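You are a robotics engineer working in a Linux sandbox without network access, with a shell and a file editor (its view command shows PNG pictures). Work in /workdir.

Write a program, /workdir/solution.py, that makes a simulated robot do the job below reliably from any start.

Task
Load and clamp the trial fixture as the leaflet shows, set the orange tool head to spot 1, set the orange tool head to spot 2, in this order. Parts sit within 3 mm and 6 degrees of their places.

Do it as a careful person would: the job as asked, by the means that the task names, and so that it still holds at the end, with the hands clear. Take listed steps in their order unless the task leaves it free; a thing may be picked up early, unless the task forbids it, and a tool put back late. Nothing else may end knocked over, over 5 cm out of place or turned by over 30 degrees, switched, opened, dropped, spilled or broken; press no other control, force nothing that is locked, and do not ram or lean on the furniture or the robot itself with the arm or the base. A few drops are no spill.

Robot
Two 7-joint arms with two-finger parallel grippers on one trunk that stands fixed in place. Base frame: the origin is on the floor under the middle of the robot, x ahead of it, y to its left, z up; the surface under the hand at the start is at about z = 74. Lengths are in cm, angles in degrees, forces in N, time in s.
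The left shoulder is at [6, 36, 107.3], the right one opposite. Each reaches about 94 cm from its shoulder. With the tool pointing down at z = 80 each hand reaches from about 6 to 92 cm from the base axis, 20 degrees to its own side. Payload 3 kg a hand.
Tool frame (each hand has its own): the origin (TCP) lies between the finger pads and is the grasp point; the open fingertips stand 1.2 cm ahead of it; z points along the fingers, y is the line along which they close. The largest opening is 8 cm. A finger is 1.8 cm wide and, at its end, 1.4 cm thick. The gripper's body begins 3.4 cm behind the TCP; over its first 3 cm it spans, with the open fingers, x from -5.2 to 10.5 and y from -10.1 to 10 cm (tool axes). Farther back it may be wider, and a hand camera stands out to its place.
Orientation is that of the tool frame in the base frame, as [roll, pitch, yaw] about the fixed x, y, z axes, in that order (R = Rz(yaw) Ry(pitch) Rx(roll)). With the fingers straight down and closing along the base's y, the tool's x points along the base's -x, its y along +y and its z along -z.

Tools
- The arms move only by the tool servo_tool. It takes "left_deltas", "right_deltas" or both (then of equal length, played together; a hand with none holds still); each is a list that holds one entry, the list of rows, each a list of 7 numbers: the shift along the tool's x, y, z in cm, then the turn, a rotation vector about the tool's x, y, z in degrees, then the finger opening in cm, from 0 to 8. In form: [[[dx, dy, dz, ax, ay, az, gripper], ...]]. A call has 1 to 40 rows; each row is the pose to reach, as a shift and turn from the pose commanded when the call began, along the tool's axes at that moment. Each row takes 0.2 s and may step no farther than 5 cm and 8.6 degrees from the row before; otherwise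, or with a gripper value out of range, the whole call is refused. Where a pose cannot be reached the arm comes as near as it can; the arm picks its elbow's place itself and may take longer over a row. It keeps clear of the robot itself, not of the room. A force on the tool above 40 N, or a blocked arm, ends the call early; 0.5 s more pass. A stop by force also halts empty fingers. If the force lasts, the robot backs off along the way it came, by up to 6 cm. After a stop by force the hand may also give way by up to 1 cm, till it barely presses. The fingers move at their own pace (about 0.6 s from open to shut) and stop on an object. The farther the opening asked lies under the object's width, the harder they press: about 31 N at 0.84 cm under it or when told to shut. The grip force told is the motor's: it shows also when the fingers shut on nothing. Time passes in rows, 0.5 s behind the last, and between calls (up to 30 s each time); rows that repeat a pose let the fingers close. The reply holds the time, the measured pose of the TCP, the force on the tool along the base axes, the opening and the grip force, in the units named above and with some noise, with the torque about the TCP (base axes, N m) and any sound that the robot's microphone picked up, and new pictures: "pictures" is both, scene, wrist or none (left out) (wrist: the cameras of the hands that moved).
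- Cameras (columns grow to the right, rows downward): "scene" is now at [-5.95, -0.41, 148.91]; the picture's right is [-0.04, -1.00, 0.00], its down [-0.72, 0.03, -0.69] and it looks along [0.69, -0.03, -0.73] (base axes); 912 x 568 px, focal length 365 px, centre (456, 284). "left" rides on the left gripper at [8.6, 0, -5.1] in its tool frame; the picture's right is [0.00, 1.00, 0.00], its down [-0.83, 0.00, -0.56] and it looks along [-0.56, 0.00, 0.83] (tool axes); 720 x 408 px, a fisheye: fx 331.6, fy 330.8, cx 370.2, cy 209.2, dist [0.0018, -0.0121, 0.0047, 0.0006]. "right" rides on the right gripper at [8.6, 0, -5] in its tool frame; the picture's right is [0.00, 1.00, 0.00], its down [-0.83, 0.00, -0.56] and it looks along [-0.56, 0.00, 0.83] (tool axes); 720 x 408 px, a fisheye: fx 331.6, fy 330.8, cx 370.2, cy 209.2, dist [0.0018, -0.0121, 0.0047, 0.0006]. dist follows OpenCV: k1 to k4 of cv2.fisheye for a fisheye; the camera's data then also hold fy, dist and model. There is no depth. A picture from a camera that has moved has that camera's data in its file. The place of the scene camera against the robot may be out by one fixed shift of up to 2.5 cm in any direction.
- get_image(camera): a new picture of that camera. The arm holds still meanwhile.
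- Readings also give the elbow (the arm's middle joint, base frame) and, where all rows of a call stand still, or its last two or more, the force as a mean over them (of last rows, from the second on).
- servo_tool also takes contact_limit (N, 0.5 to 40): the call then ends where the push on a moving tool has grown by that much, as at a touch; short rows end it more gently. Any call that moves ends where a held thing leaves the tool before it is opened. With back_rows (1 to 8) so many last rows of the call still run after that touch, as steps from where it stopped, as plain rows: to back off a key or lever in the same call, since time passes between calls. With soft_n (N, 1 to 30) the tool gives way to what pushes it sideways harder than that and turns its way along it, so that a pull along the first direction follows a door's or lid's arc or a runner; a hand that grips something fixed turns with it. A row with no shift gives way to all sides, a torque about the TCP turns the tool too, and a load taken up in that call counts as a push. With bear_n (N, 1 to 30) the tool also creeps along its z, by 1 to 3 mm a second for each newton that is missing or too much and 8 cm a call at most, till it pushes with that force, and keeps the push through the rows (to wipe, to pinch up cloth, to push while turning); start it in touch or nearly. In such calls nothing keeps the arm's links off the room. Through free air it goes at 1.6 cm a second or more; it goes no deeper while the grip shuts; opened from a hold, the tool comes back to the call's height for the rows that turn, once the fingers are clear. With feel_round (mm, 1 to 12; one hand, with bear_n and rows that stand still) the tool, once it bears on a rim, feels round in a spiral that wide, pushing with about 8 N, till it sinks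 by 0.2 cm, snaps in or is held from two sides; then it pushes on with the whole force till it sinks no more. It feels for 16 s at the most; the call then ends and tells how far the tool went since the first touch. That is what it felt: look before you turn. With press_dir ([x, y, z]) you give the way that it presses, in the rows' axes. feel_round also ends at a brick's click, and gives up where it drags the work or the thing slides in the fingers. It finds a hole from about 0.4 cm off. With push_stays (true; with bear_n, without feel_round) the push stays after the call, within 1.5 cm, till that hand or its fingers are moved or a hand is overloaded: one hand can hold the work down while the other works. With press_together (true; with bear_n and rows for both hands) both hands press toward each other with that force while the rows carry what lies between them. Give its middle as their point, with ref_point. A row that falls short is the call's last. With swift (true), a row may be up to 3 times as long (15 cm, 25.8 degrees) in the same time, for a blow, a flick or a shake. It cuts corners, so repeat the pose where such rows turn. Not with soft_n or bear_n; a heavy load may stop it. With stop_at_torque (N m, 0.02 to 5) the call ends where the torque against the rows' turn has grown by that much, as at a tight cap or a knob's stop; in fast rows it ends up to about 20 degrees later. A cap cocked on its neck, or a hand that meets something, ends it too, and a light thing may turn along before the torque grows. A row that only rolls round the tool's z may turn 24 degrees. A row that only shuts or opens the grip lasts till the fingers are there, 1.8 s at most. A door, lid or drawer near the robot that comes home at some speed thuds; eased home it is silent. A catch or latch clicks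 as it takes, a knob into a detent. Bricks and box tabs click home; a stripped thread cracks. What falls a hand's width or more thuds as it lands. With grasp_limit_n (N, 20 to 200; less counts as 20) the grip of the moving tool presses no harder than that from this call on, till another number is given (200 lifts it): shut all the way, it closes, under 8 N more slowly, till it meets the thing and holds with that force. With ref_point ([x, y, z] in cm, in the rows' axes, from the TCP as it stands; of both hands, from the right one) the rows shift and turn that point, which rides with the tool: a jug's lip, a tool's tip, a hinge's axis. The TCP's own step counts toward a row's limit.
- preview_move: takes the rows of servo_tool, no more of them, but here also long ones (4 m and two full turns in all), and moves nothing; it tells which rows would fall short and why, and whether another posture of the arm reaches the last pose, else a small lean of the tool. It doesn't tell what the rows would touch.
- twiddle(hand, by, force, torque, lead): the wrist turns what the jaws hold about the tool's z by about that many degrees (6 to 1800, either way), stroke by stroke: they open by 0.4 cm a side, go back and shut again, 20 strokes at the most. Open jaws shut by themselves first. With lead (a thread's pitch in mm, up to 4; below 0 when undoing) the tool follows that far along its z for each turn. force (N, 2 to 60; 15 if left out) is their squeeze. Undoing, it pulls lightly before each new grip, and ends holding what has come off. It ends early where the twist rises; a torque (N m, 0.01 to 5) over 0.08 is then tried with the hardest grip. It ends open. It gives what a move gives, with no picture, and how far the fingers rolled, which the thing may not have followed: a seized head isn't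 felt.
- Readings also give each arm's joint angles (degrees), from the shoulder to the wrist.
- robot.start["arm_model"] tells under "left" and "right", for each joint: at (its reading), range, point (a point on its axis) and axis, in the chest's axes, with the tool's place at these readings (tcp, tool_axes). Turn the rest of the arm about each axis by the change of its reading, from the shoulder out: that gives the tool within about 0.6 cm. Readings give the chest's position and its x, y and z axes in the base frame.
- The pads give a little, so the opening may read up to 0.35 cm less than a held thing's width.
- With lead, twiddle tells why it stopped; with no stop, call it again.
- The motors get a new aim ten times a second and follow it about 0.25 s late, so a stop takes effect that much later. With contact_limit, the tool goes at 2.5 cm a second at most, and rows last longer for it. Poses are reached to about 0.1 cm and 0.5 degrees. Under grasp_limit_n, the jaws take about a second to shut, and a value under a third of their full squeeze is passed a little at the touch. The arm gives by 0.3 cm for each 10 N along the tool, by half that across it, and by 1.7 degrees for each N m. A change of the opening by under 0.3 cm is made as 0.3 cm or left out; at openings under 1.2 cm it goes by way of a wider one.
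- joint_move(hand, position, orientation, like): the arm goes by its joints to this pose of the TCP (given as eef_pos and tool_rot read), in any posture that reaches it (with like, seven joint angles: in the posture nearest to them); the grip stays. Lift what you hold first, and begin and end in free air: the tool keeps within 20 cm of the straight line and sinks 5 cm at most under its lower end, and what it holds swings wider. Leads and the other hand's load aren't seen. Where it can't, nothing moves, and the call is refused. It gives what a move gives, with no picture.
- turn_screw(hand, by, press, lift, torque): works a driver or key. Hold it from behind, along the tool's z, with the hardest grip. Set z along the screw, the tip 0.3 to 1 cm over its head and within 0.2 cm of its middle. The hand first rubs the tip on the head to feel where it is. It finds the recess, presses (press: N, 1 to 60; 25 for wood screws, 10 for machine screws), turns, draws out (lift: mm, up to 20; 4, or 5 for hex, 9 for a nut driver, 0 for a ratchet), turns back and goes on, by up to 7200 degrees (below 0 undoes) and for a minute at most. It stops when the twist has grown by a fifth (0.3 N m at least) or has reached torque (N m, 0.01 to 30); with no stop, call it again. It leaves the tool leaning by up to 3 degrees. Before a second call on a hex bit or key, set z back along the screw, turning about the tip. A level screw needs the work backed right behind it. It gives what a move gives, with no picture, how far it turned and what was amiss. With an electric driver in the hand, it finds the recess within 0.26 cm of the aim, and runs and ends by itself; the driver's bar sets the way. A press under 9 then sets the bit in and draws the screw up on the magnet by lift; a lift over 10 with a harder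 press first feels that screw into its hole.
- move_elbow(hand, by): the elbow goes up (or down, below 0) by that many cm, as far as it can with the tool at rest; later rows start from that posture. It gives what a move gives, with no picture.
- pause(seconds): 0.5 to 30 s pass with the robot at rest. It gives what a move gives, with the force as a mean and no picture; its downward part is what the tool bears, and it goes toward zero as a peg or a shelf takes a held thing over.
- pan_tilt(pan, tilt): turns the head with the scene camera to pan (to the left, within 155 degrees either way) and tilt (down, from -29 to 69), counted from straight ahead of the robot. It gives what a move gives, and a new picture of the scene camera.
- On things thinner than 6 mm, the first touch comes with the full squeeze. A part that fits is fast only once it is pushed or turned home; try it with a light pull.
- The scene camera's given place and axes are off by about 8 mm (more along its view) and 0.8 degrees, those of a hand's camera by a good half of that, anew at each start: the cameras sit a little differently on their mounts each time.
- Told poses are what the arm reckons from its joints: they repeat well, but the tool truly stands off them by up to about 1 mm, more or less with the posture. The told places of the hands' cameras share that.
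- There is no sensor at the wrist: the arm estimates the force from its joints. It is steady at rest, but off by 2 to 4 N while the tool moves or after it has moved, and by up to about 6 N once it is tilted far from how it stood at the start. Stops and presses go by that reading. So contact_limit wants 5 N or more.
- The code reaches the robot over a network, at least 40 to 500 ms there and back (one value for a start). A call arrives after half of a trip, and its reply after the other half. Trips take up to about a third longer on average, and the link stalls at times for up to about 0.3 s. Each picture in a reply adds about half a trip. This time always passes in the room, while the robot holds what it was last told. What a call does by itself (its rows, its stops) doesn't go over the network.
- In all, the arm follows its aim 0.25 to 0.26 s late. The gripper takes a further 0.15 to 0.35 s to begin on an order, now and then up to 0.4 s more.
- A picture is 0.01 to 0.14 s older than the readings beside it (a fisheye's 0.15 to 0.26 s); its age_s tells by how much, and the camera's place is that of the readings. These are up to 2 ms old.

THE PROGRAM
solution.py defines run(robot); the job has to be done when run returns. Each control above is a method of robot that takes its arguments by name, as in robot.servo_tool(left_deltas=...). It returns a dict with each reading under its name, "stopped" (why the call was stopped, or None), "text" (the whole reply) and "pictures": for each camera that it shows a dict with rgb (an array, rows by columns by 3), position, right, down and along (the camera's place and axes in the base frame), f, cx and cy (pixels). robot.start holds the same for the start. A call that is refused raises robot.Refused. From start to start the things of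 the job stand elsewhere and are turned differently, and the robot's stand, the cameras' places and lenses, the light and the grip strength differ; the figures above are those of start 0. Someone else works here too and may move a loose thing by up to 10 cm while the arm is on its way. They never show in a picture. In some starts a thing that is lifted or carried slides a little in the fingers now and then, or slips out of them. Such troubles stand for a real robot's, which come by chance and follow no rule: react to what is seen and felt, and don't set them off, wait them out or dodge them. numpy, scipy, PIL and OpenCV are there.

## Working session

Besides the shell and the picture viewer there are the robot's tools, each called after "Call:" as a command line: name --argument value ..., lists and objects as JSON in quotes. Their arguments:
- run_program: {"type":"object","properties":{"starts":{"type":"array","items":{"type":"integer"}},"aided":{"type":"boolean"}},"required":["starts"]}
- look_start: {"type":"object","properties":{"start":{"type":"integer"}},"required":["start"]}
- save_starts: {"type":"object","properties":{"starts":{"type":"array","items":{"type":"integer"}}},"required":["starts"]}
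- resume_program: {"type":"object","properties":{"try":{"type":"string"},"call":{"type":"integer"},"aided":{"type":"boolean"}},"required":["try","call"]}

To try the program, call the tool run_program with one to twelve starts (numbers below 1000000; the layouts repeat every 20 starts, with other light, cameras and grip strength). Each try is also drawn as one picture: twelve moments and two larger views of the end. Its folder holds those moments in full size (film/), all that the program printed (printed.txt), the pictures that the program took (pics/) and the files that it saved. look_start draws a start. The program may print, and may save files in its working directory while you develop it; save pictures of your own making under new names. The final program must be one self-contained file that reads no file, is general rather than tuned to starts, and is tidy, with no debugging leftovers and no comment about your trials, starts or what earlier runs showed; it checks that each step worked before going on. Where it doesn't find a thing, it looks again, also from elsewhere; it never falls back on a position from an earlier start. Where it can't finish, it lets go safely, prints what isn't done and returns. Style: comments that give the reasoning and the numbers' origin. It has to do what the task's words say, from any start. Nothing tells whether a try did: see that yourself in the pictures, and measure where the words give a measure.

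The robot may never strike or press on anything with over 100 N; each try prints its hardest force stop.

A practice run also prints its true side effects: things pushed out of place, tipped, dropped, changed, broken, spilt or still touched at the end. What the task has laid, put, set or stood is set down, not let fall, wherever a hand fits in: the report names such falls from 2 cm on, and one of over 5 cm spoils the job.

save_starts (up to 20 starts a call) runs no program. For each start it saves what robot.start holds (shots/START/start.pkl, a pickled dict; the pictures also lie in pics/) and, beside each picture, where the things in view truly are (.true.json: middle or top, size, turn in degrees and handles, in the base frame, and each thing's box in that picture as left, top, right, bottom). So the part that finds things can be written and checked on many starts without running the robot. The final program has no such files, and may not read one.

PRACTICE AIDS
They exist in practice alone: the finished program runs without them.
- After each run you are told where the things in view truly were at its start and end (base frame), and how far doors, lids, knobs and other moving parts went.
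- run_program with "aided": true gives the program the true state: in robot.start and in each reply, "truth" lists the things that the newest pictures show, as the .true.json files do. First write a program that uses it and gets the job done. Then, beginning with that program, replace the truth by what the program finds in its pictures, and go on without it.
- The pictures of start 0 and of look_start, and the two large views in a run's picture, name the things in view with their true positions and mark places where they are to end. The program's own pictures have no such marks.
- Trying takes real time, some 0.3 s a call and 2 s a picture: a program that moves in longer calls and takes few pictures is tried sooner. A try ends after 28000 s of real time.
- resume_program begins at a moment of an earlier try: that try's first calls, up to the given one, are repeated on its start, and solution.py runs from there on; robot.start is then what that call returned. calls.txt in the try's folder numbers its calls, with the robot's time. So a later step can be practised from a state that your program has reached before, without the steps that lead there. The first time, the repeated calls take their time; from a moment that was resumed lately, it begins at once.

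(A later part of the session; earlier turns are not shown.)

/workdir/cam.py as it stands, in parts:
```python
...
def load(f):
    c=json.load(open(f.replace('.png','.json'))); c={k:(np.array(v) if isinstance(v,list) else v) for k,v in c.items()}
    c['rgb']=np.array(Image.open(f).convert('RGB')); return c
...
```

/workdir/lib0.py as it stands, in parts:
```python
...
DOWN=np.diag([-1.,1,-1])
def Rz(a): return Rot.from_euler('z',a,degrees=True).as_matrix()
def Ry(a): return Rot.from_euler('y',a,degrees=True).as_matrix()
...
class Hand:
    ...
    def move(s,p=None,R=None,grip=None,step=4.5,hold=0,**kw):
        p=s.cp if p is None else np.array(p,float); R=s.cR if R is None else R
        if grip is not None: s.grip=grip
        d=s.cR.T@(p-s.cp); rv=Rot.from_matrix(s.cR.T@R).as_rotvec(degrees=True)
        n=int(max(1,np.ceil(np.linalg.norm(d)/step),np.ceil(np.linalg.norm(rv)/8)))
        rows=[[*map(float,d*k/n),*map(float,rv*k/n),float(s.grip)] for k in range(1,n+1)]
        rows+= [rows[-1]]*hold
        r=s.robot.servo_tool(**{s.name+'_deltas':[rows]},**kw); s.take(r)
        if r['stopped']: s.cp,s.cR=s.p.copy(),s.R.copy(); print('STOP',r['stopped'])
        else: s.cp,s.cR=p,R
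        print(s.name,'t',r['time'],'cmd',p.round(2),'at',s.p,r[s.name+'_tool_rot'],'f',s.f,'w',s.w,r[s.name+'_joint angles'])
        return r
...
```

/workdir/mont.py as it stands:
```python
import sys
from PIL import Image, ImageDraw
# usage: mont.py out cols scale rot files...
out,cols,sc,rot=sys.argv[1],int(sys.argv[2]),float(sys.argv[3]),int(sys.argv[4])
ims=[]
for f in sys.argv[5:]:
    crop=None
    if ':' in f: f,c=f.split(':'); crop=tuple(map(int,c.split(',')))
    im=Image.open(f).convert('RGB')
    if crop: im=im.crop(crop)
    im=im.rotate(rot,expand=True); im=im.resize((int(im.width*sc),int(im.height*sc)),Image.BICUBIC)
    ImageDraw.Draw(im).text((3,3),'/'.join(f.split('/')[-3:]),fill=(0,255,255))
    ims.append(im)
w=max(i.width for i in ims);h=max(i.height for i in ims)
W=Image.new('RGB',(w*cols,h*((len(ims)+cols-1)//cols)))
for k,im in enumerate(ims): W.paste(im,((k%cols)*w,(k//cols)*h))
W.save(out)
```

View /workdir/pics/a.png

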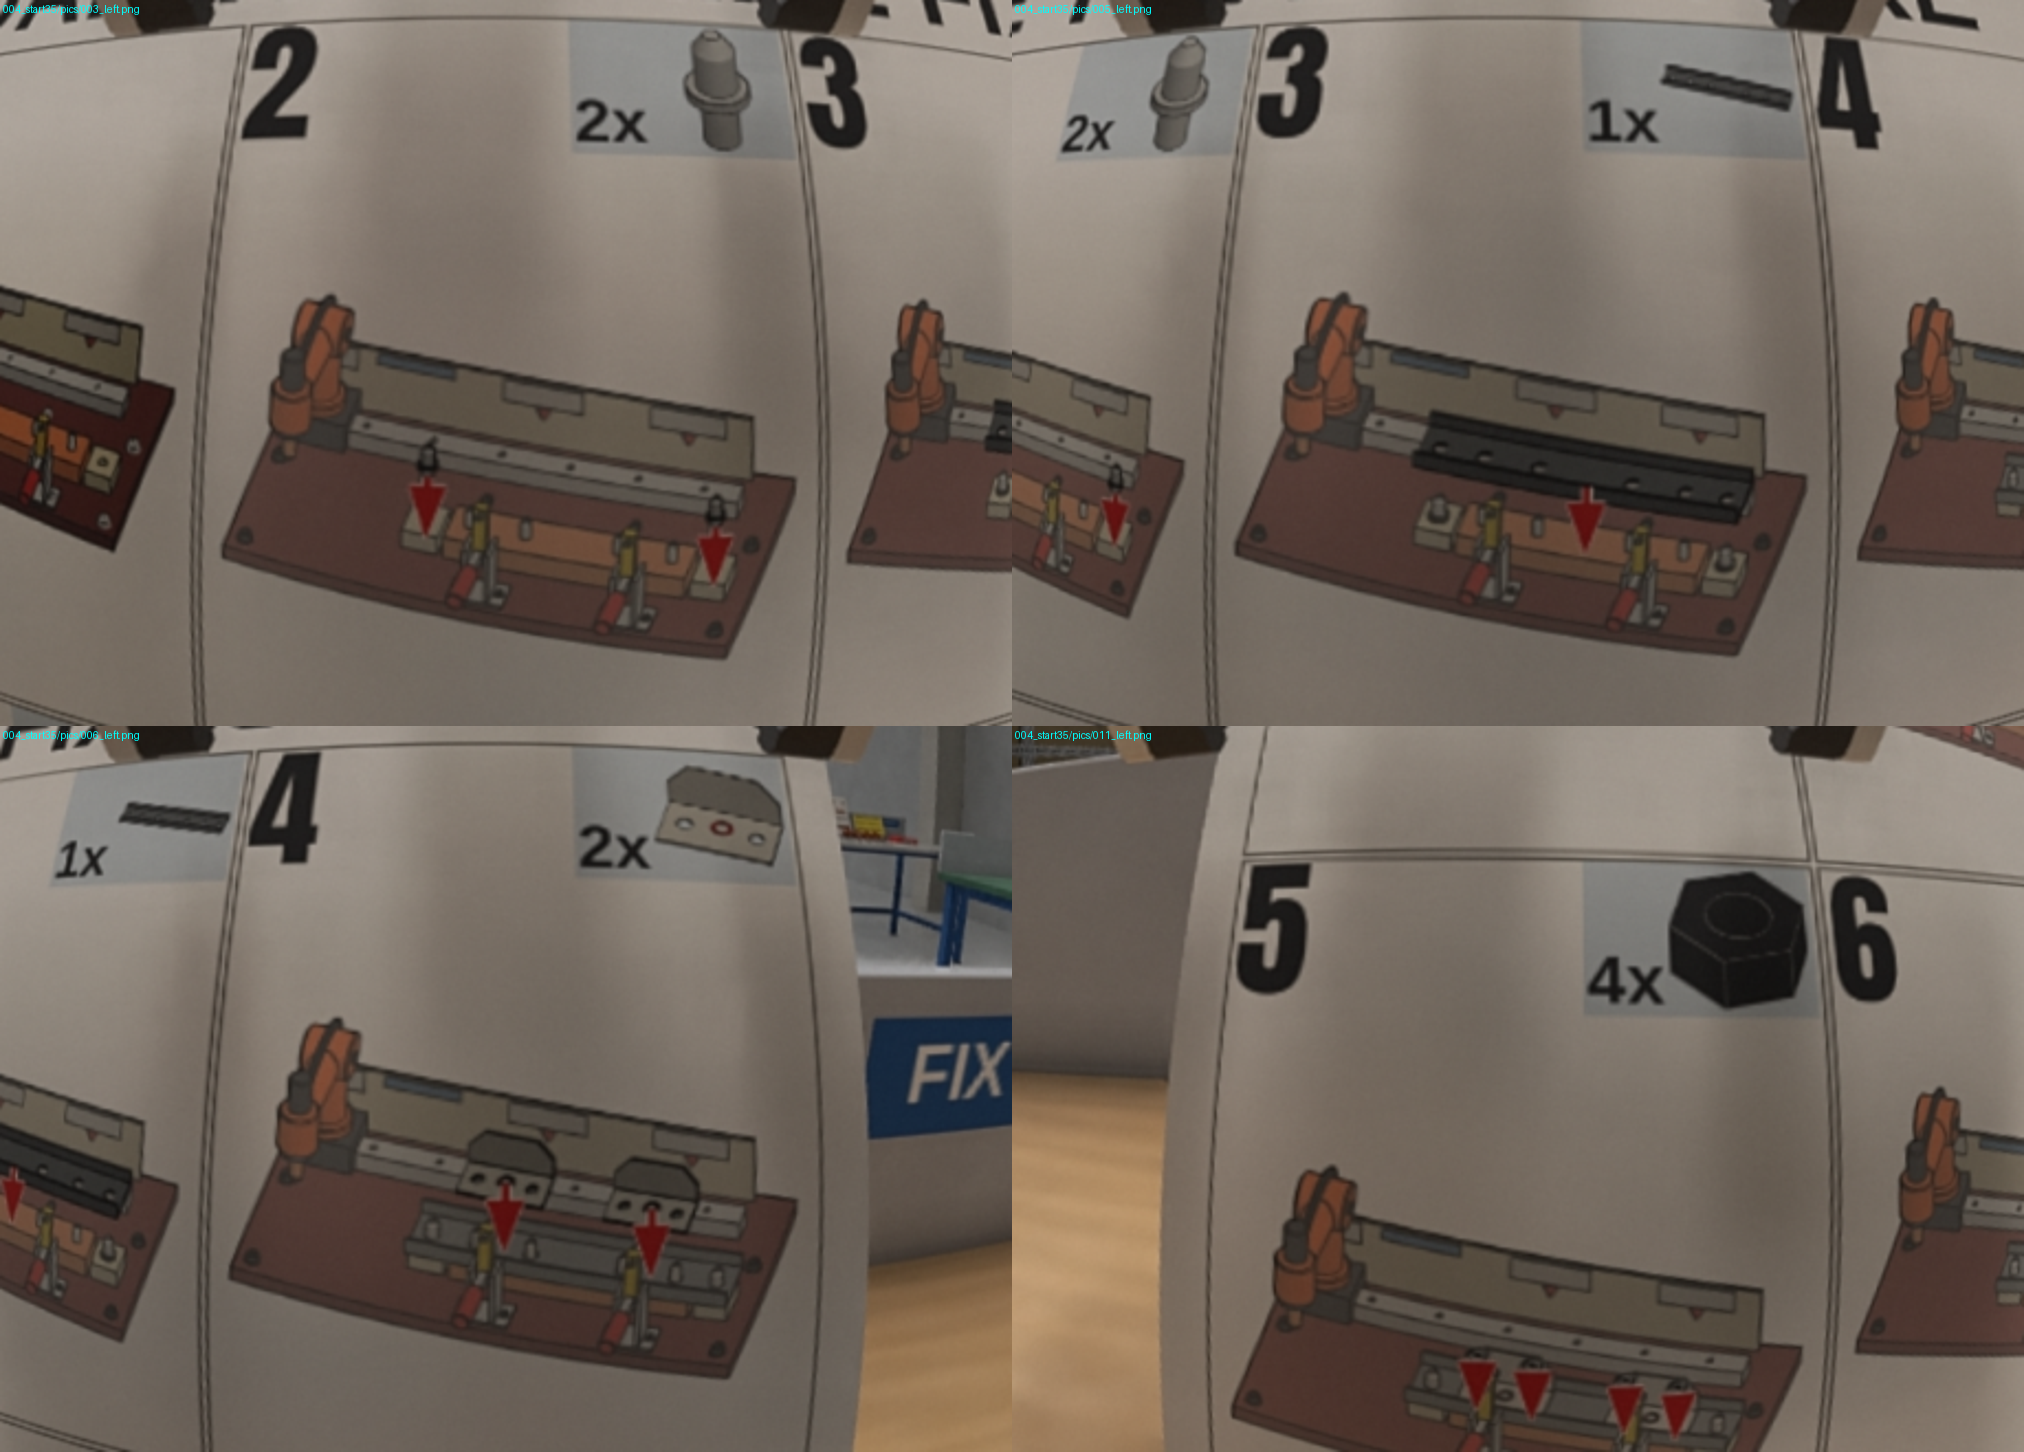

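View /workdir/pics/b.png

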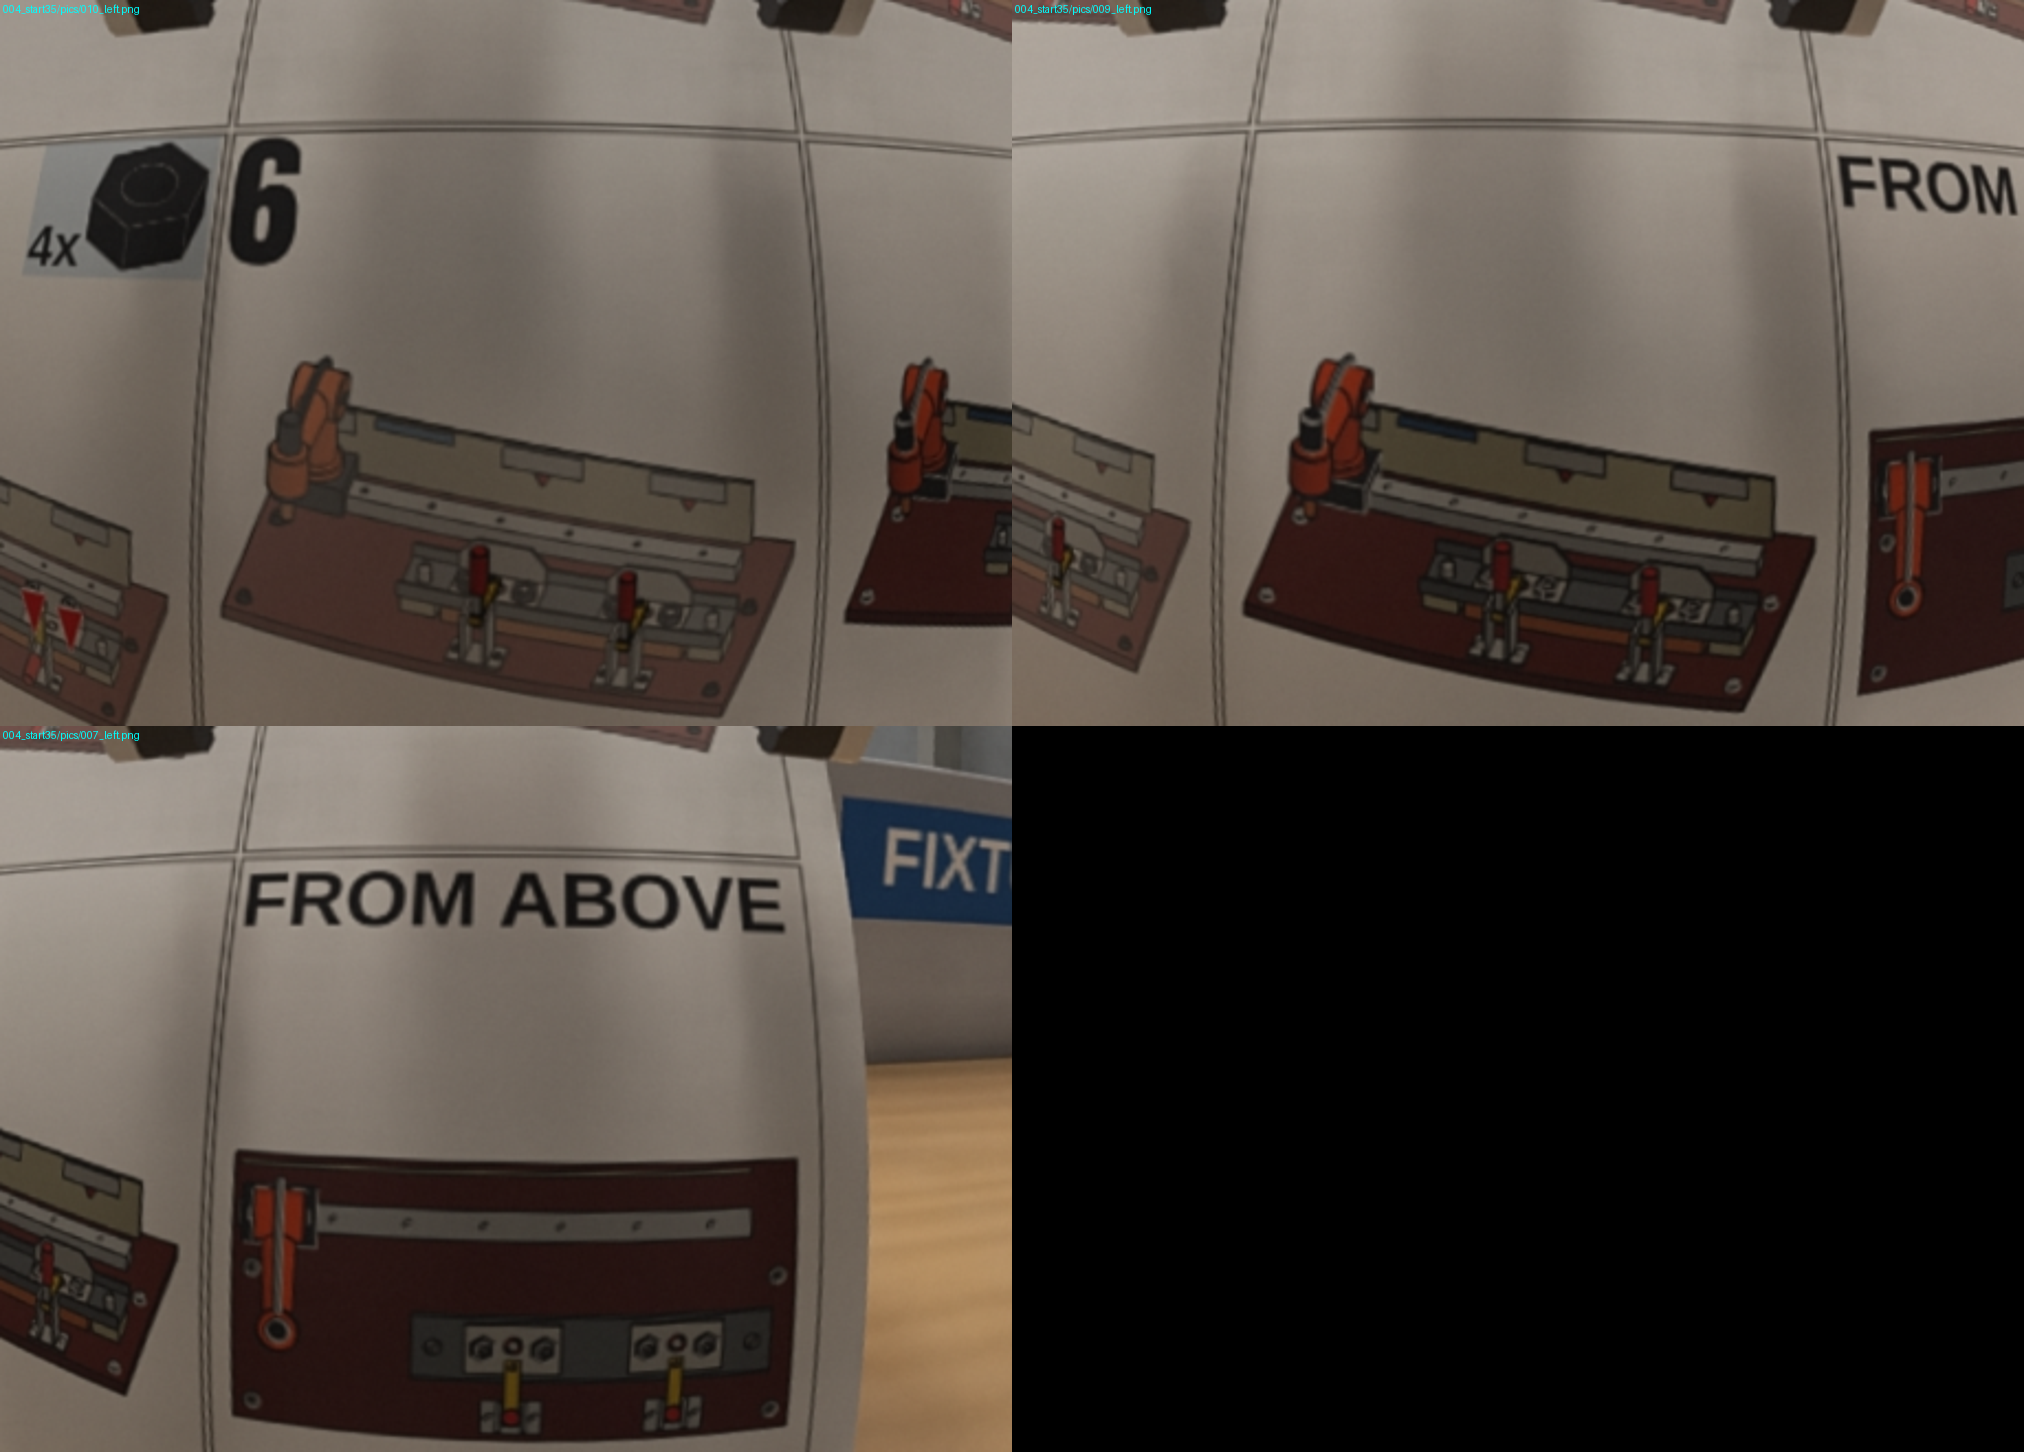

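```bash
cd /workdir; P=runs/004_start35/pics; python3 mont.py pics/a.png 2 1.4 180 $P/015_left.png $P/017_left.png $P/022_left.png $P/025_left.png $P/027_left.png $P/031_right.png;  python3 mont.py pics/b.png 2 1.4 180 $P/033_right.png $P/034_right.png $P/037_right.png $P/038_right.png $P/040_right.png $P/042_right.png
```

```text
(no output)
```

View /workdir/pics/a.png

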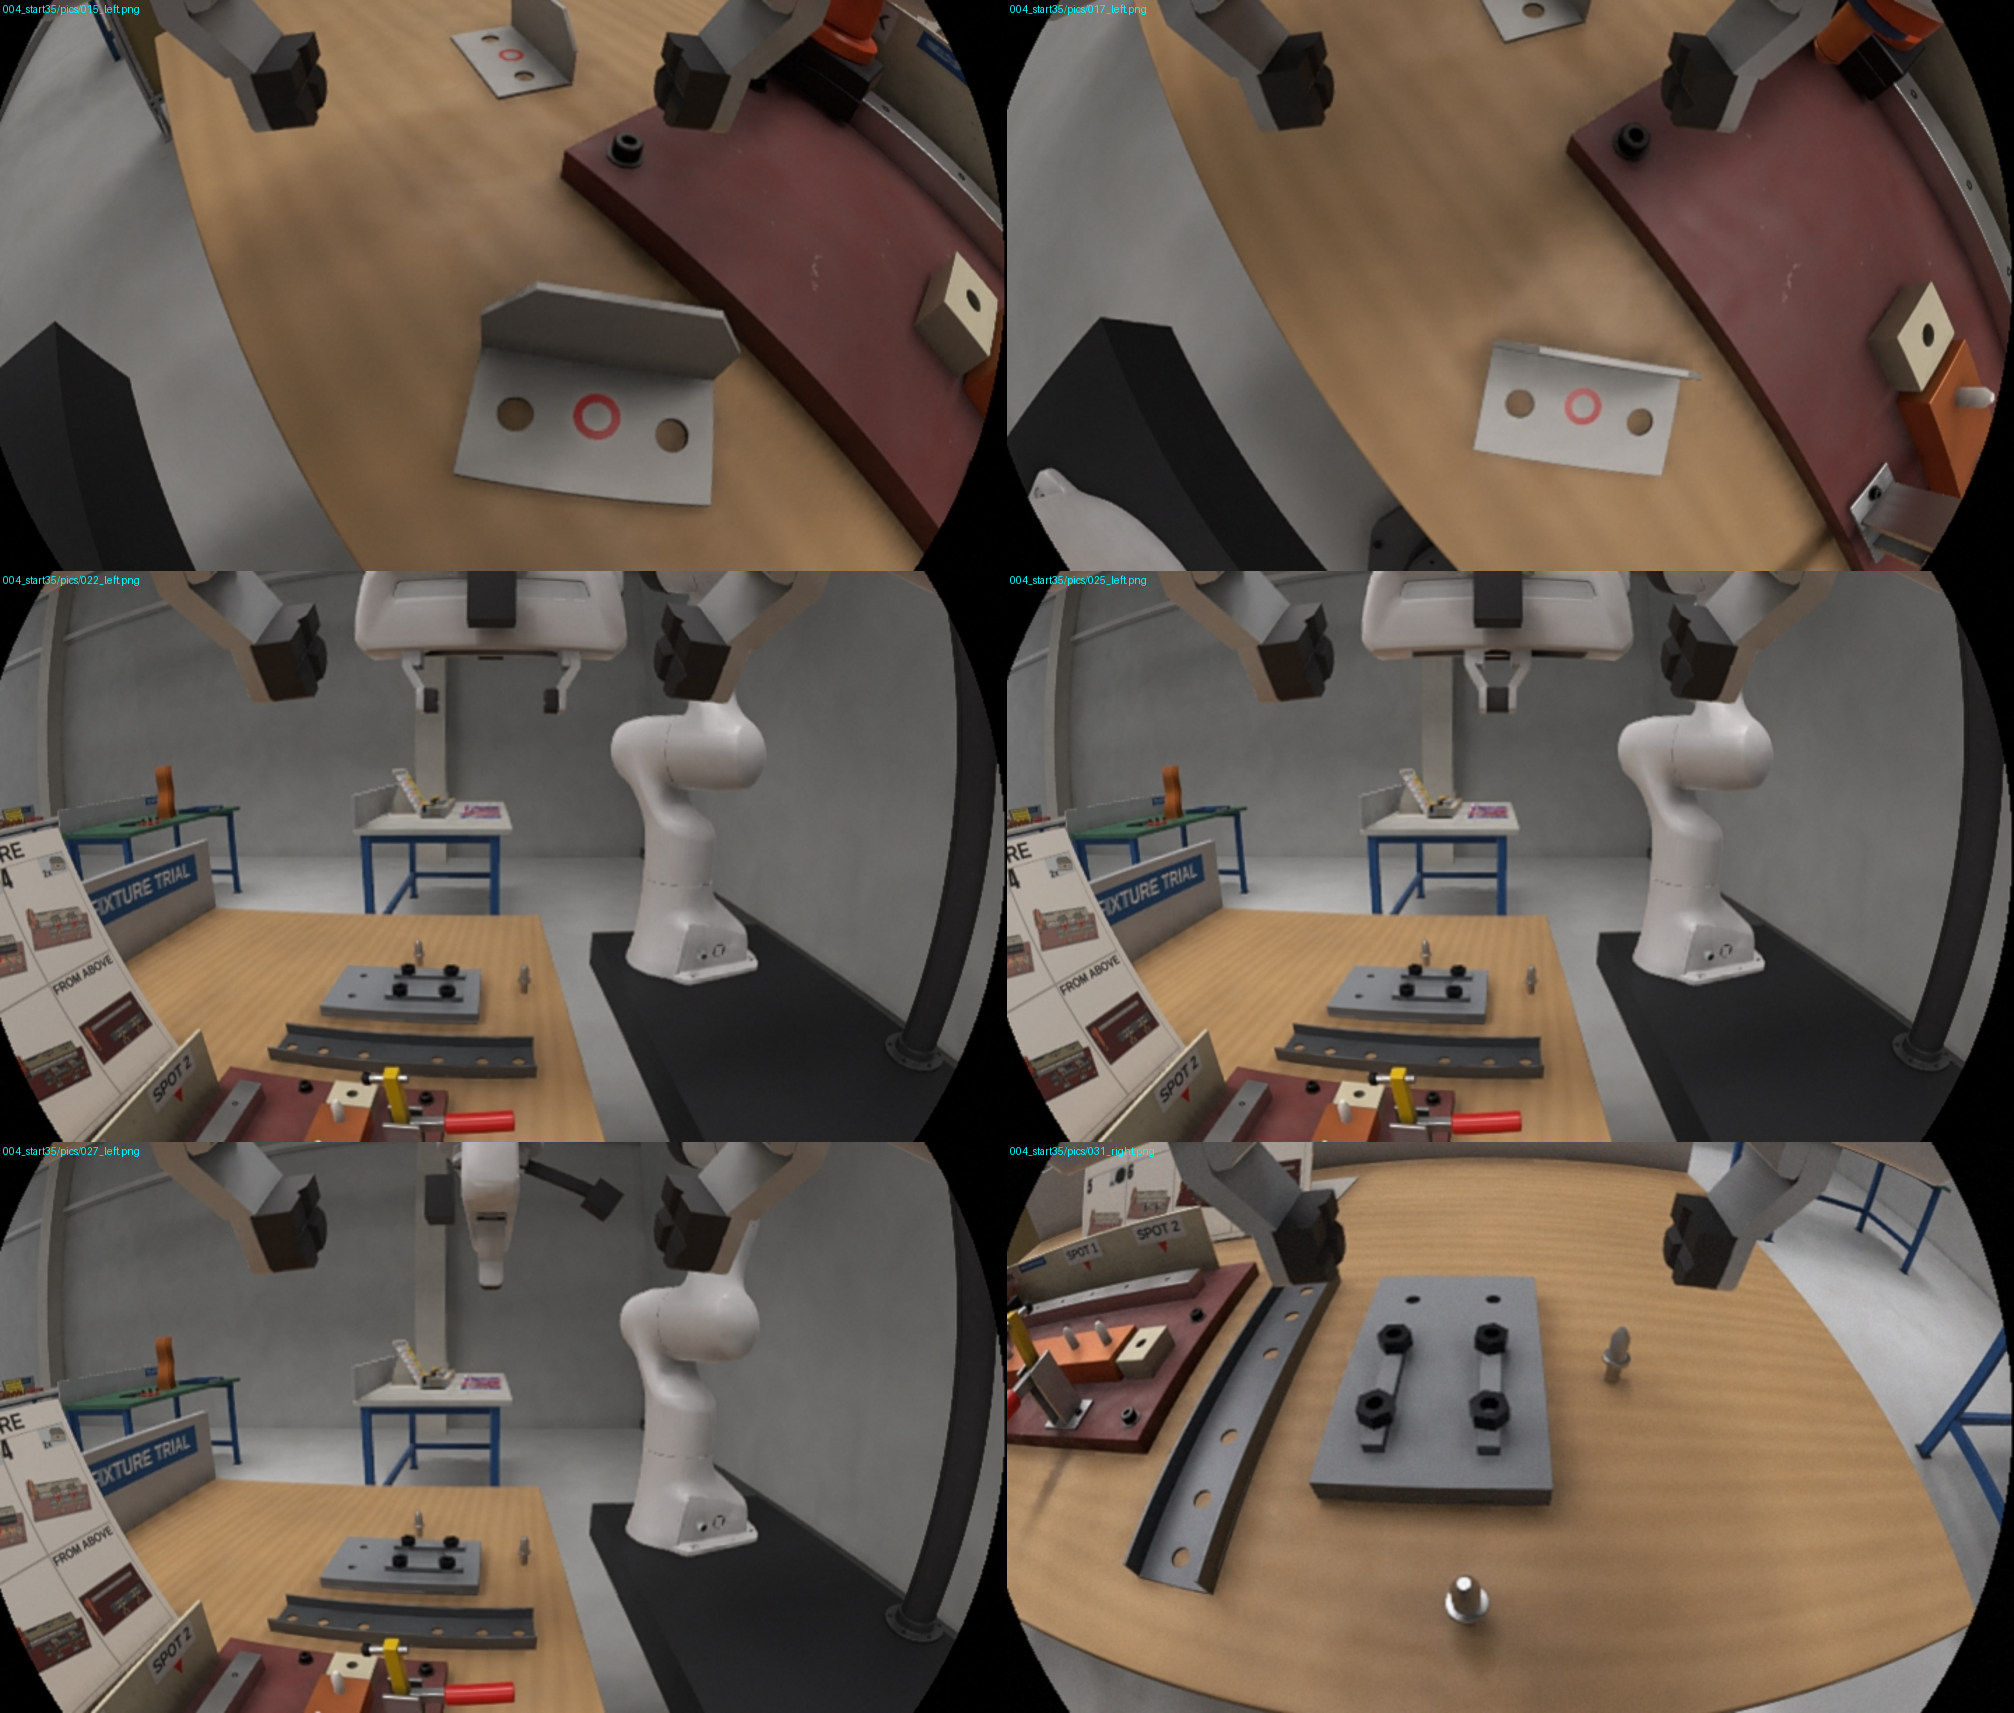

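View /workdir/pics/b.png

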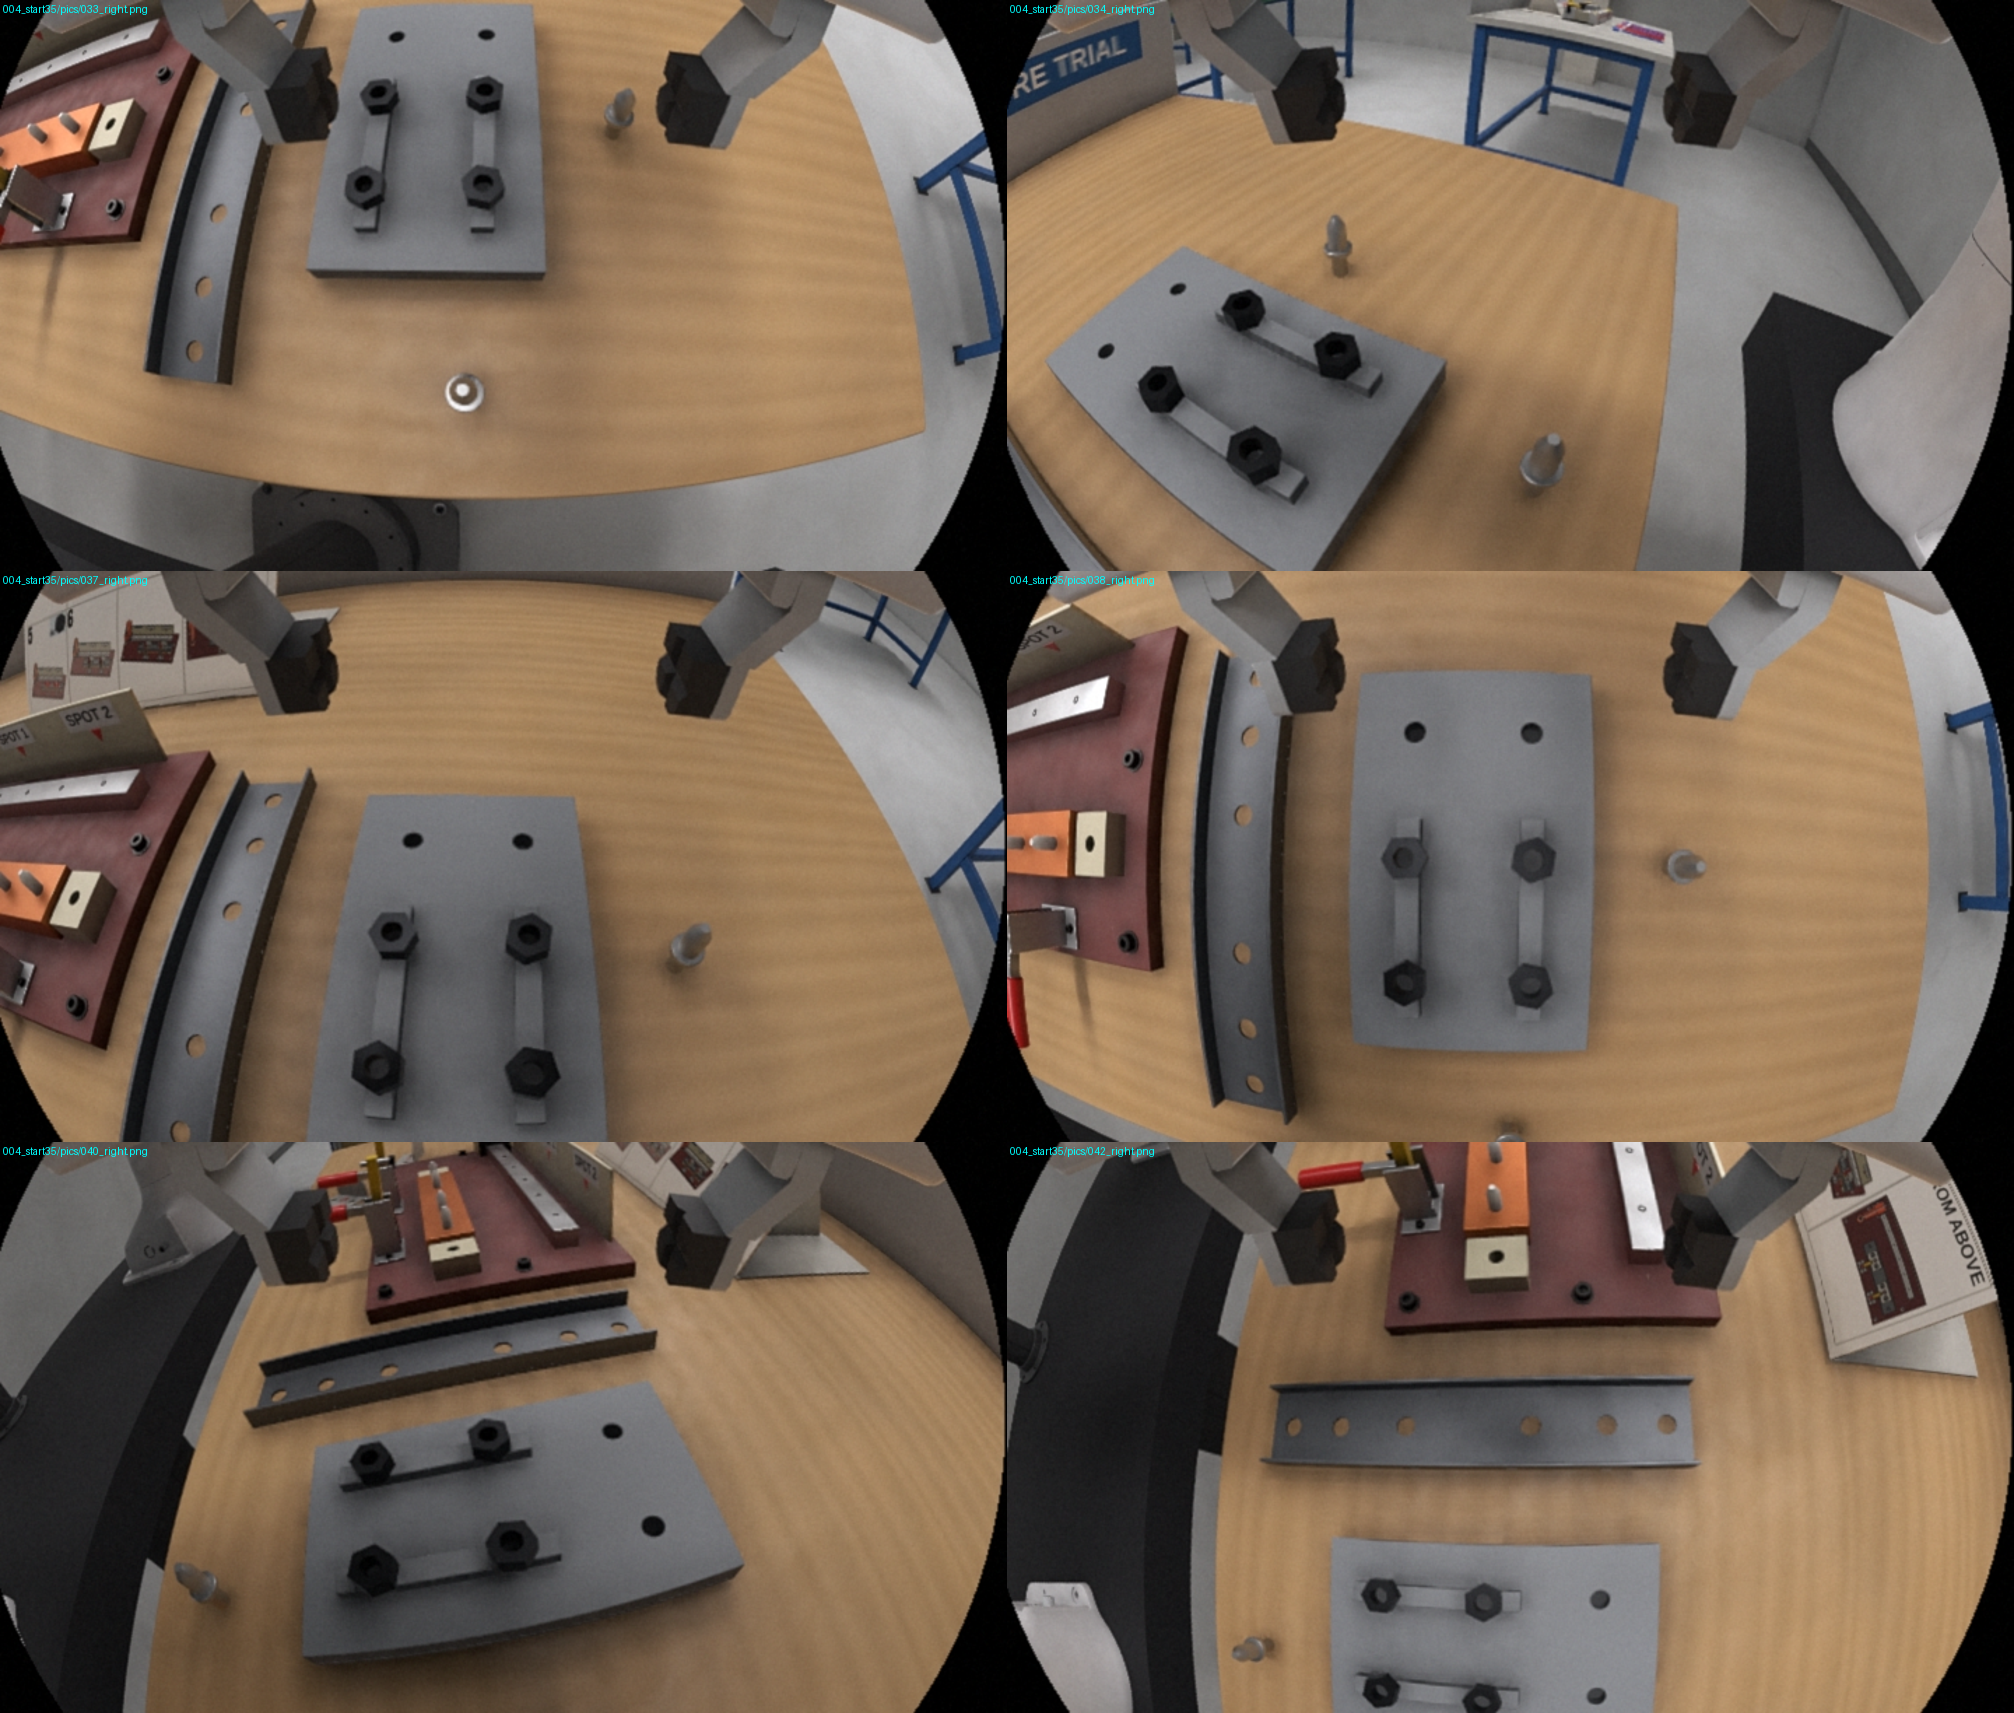

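```bash
cd /workdir; cat > tab2.py <<'E'
import json,pickle,numpy as np,cv2
from scipy.spatial.transform import Rotation as Rot
for s in range(20):
    d=pickle.load(open(f'shots/{s}/start.pkl','rb')); o=f'{s:2d} '
    for h in ('left','right'):
        p=d['pictures'][h]; R=Rot.from_euler('xyz',d[h+'_tool_rot'],degrees=True).as_matrix()
        g=cv2.cvtColor(p['rgb'],cv2.COLOR_RGB2GRAY).astype(np.float32)
        gm=lambda g:np.percentile(np.hypot(cv2.Sobel(g,5,1,0),cv2.Sobel(g,5,0,1))[:,100:620],99.5)
        o+=f"{h} {(R.T@(p['position']-d[h+'_eef_pos'])).round(2)} {(R.T@p['along']).round(3)} f{p['f']} {p['cx']} {p['cy']} sharp {gm(g)/gm(cv2.GaussianBlur(g,(0,0),1.5)):.2f} m{g.mean():.0f} | "
    print(o, d['pictures']['scene']['f'],d['pictures']['scene']['position'])
L=np.array([6,36]);R=np.array([6,-36])
for s in range(20):
    T={}
    for c in ['scene','left','right']:
        for t in json.load(open(f'shots/{s}/pics/000_{c}.true.json'))['things']: T[(t['name'],tuple(t['centre']))]=t
    g=lambda n:[np.array(k[1][:2]) for k in sorted(T) if n in k[0]]
    F=g('left toggle')[0]+[8.8,-6.5]
    f=lambda p:'%2.0f/%2.0f'%(np.linalg.norm(p-L),np.linalg.norm(p-R))
    print(f'{s:2d}','fix',*[f(F+[0,y]) for y in (12.6,8.9,4.1,0,-12.6)],'pins',*map(f,g('pin')),'cm',*map(f,g('cross')),'br',*map(f,g('brack')),'nuts',*map(f,g('nut')))
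E
python3 tab2.py
```

```text
 0 left [ 8.54  0.03 -5.02] [-0.562  0.001  0.827] f331.6 370.2 209.2 sharp 1.93 m93 | right [ 8.66  0.03 -5.12] [-0.563  0.001  0.827] f331.6 370.2 209.2 sharp 1.85 m97 |  365.3 [ -5.95  -0.41 148.91]
 1 left [ 8.56  0.01 -5.  ] [-0.562 -0.001  0.827] f331.6 370.2 209.2 sharp 1.87 m110 | right [ 8.63  0.02 -5.13] [-0.562 -0.     0.827] f331.6 370.2 209.2 sharp 1.80 m121 |  417.3 [ -6.23   1.75 148.74]
 2 left [ 8.62 -0.15 -4.96] [-0.564  0.002  0.826] f331.6 370.2 209.2 sharp 1.98 m150 | right [ 8.58  0.04 -5.16] [-0.563  0.001  0.826] f331.6 370.2 209.2 sharp 1.56 m132 |  430.2 [ -6.96   3.52 148.41]
 3 left [ 8.72 -0.01 -4.95] [-0.561  0.001  0.828] f331.6 370.2 209.2 sharp 1.98 m103 | right [ 8.59  0.   -5.14] [-0.561 -0.     0.828] f331.6 370.2 209.2 sharp 1.68 m109 |  443.5 [ -5.98   0.21 148.87]
 4 left [ 8.64 -0.09 -4.99] [-0.563 -0.     0.827] f331.6 370.2 209.2 sharp 1.67 m103 | right [ 8.61  0.01 -5.1 ] [-0.563 -0.     0.827] f331.6 370.2 209.2 sharp 2.02 m112 |  376.5 [ -5.96   0.75 148.93]
 5 left [ 8.72 -0.07 -4.97] [-0.562  0.002  0.827] f331.6 370.2 209.2 sharp 1.54 m115 | right [ 8.57 -0.04 -5.15] [-0.562  0.002  0.827] f331.6 370.2 209.2 sharp 1.98 m104 |  444.0 [ -6.56   2.17 148.42]
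 6 left [ 8.7  -0.07 -4.98] [-0.563  0.001  0.827] f331.6 370.2 209.2 sharp 1.59 m124 | right [ 8.56 -0.01 -5.12] [-0.563 -0.     0.827] f331.6 370.2 209.2 sharp 1.55 m145 |  456.2 [ -5.96   1.76 149.12]
 7 left [ 8.65  0.07 -4.98] [-0.562 -0.001  0.827] f331.6 370.2 209.2 sharp 1.74 m80 | right [ 8.63 -0.06 -5.11] [-0.562 -0.002  0.827] f331.6 370.2 209.2 sharp 1.91 m116 |  472.3 [ -6.32   2.74 148.91]
 8 left [ 8.56 -0.07 -5.  ] [-0.563 -0.001  0.826] f331.6 370.2 209.2 sharp 1.63 m118 | right [ 8.62  0.04 -5.11] [-0.563 -0.001  0.827] f331.6 370.2 209.2 sharp 1.67 m104 |  348.2 [ -5.81   1.24 149.23]
 9 left [ 8.49  0.   -4.97] [-0.564 -0.001  0.826] f331.6 370.2 209.2 sharp 1.61 m99 | right [ 8.68  0.04 -5.13] [-0.564 -0.003  0.825] f331.6 370.2 209.2 sharp 1.74 m121 |  423.5 [ -6.05   0.58 148.81]
10 left [ 8.59  0.06 -5.04] [-0.562 -0.001  0.827] f331.6 370.2 209.2 sharp 1.95 m152 | right [ 8.66 -0.02 -5.09] [-0.562 -0.     0.827] f331.6 370.2 209.2 sharp 1.72 m142 |  408.9 [ -5.8    0.36 149.14]
11 left [ 8.68  0.1  -4.98] [-0.563 -0.     0.826] f331.6 370.2 209.2 sharp 1.65 m109 | right [ 8.62 -0.05 -5.12] [-0.564  0.     0.826] f331.6 370.2 209.2 sharp 1.72 m125 |  448.6 [ -6.33  -1.   148.47]
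12 left [ 8.69  0.09 -5.01] [-0.563 -0.     0.827] f331.6 370.2 209.2 sharp 1.80 m90 | right [ 8.55 -0.04 -4.97] [-0.563  0.001  0.827] f331.6 370.2 209.2 sharp 1.71 m92 |  433.7 [ -5.93   0.89 149.  ]
13 left [ 8.69  0.02 -5.01] [-0.562  0.     0.827] f331.6 370.2 209.2 sharp 2.06 m107 | right [ 8.63 -0.03 -5.11] [-0.562  0.     0.827] f331.6 370.2 209.2 sharp 1.62 m101 |  425.8 [ -6.13   1.69 148.85]
14 left [ 8.56  0.11 -4.97] [-0.562  0.002  0.827] f331.6 370.2 209.2 sharp 1.53 m105 | right [ 8.67 -0.01 -5.13] [-0.562  0.001  0.827] f331.6 370.2 209.2 sharp 1.80 m109 |  429.4 [ -5.9    0.4  149.01]
15 left [ 8.73  0.05 -4.97] [-0.562  0.     0.827] f331.6 370.2 209.2 sharp 1.64 m85 | right [ 8.6  -0.07 -5.12] [-0.563  0.001  0.827] f331.6 370.2 209.2 sharp 1.64 m92 |  342.5 [ -6.65   1.09 148.1 ]
16 left [ 8.65 -0.1  -5.01] [-0.562 -0.     0.827] f331.6 370.2 209.2 sharp 1.65 m117 | right [ 8.61  0.   -5.12] [-0.562 -0.001  0.827] f331.6 370.2 209.2 sharp 1.68 m127 |  421.5 [ -6.12  -0.74 148.72]
17 left [ 8.61  0.08 -5.  ] [-0.563 -0.002  0.827] f331.6 370.2 209.2 sharp 1.72 m95 | right [ 8.64 -0.01 -5.12] [-0.562 -0.002  0.827] f331.6 370.2 209.2 sharp 1.49 m103 |  470.3 [ -6.21   1.94 148.81]
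18 left [ 8.55 -0.06 -4.98] [-0.563 -0.     0.826] f331.6 370.2 209.2 sharp 1.66 m95 | right [ 8.59  0.04 -5.13] [-0.562  0.     0.827] f331.6 370.2 209.2 sharp 1.55 m106 |  467.7 [-6.2300e+00 -3.0000e-02  1.4854e+02]
19 left [ 8.74 -0.   -4.97] [-0.562 -0.     0.828] f331.6 370.2 209.2 sharp 1.47 m97 | right [ 8.62 -0.05 -5.11] [-0.562  0.     0.827] f331.6 370.2 209.2 sharp 2.03 m129 |  423.0 [ -6.57   0.16 148.11]
 0 fix 59/79 60/77 62/73 63/71 70/64 pins 59/46 68/55 cm 76/56 br 42/77 65/105 nuts 84/50 90/52 86/56 92/58
 1 fix 57/86 57/84 58/80 59/77 65/69 pins 62/43 87/56 cm 65/59 br 41/86 56/110 nuts 74/46 69/48 78/52 74/54
 2 fix 46/84 47/81 47/77 48/74 53/65 pins 54/40 46/55 cm 58/57 br 39/59 36/92 nuts 59/40 64/38 62/46 67/44
 3 fix 60/76 62/73 64/70 66/68 73/62 pins 79/43 86/71 cm 79/56 br 50/60 55/103 nuts 88/50 93/50 91/55 96/56
 4 fix 57/83 58/80 60/77 61/74 67/67 pins 49/59 87/50 cm 70/57 br 41/83 44/72 nuts 83/50 79/52 88/55 84/57
 5 fix 46/84 47/81 47/77 48/74 53/65 pins 56/41 81/48 cm 55/56 br 32/86 39/99 nuts 67/45 62/48 71/50 66/53
 6 fix 62/90 62/87 63/84 64/81 69/73 pins 58/58 61/67 cm 75/69 br 48/95 48/79 nuts 87/67 92/67 91/73 96/73
 7 fix 52/83 52/80 53/77 55/74 60/65 pins 63/44 66/51 cm 65/58 br 37/72 41/93 nuts 82/57 78/58 86/63 82/64
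 8 fix 57/83 58/80 60/77 61/74 67/67 pins 50/57 84/41 cm 74/64 br 40/77 49/98 nuts 81/50 76/51 85/55 81/57
 9 fix 59/79 60/77 62/73 63/71 70/64 pins 73/62 89/70 cm 58/50 br 44/69 43/91 nuts 81/45 77/47 85/51 81/52
10 fix 59/79 60/77 62/73 63/71 70/64 pins 64/46 98/71 cm 79/63 br 45/65 42/75 nuts 84/49 89/50 86/55 92/56
11 fix 56/72 57/70 59/66 62/64 69/57 pins 94/43 57/54 cm 77/53 br 50/52 45/60 nuts 78/40 84/40 81/46 86/46
12 fix 57/83 58/80 60/77 61/74 67/67 pins 76/43 94/63 cm 79/65 br 44/66 41/87 nuts 81/51 86/52 83/57 89/58
13 fix 52/83 52/80 53/77 55/74 60/65 pins 58/49 87/72 cm 71/66 br 38/69 59/109 nuts 69/48 74/47 73/54 78/52
14 fix 63/83 65/80 66/77 68/75 74/68 pins 102/64 101/79 cm 86/69 br 52/65 54/98 nuts 87/53 83/54 91/59 87/60
15 fix 43/73 44/70 46/66 48/63 55/54 pins 68/26 82/40 cm 61/46 br 28/80 40/94 nuts 72/35 67/37 76/41 71/43
16 fix 59/79 60/77 62/73 63/71 70/64 pins 94/49 96/76 cm 78/58 br 44/63 42/81 nuts 84/48 80/49 88/54 83/55
17 fix 57/83 58/80 60/77 61/74 67/67 pins 75/39 92/77 cm 77/68 br 41/81 56/103 nuts 80/49 76/50 84/55 80/56
18 fix 54/76 55/73 57/70 59/67 66/60 pins 58/50 70/55 cm 77/57 br 39/72 47/93 nuts 85/48 91/51 86/54 92/56
19 fix 47/80 47/77 49/74 50/70 56/61 pins 54/43 60/56 cm 83/46 br 38/59 53/103 nuts 66/50 63/55 71/54 69/59
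```

```bash
cd /workdir; python3 - <<'E'
s=open('lib0.py').read()
s=s.replace("if r['stopped']: s.cp","if r['stopped'] or np.linalg.norm(s.p-p)>0.4: s.cp")
open('lib0.py','w').write(s)
E
cat lib0.py > solution.py; cat >> solution.py <<'E'
def run(robot):
    L=Hand(robot,'left');Rr=Hand(robot,'right')
    Rr.move([45,-50,112])
    F=np.array([57.3,17,78.]); log=[]
    def look(t,d,R):
        p=L.look(t,d,R); log.append(dict(pic=p,p=L.p,R=L.R,j=L.r['left_joint angles']))
    look(F,28,Ry(30)@DOWN)
    look(F,24,DOWN)
    look(F+[0,8,0],17,Ry(20)@DOWN)
    look(F+[0,-8,0],17,Ry(20)@DOWN)
    look(F+[0,-8,0],24,Rz(60)@DOWN)
    look(F+[-3,-6.5,4],17,Rz(85)@Ry(-30)@DOWN)
    look(F+[0,0,0],25,Rz(85)@Ry(10)@DOWN)
    look(F+[0,25,10],20,Rz(85)@Ry(-25)@DOWN)
    L.move([54,17,102],DOWN)
    look(F+[0,0,0],28,Rz(-60)@Ry(10)@DOWN)
    look(F+[-3,-6.5,4],20,Rz(-90)@Ry(-15)@DOWN)
    look(F+[0,-8,0],24,Rz(-130)@Ry(10)@DOWN)
    look(F+[0,0,0],24,Rz(-180)@Ry(10)@DOWN)
    L.move([54,10,102],Rz(-90)@DOWN)
    look([64.2,-4.4,74],24,Rz(-80)@Ry(25)@DOWN)
    look([56,-6,74],17,Rz(-80)@Ry(25)@DOWN)
    look([52,-19,77],16,Rz(-80)@Ry(5)@DOWN)
    look([45.4,-6.7,76],15,Rz(-80)@Ry(-20)@DOWN)
    look([45.4,-6.7,76],13,Rz(-50)@Ry(-35)@DOWN)
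    look([45.4,-6.7,76],15,Rz(-10)@Ry(-10)@DOWN)
    look([52,-19,77],16,Rz(-20)@Ry(0)@DOWN)
    L.move([44,0,98],DOWN)
    look([42,23,75],24,Rz(-40)@Ry(20)@DOWN)
    look([42,23,75],24,Rz(20)@Ry(0)@DOWN)
    L.move([44,20,108],DOWN)
    pickle.dump(log,open('meas.pkl','wb'))
    print(robot.preview_move(left_deltas=[[[-10,0,20,0,0,0,8],[-60,0,20,0,0,0,8]]]))
    print(robot.preview_move(left_deltas=[[[-10,0,20,0,0,0,8]]]))
E
```

```text
(no output)
```

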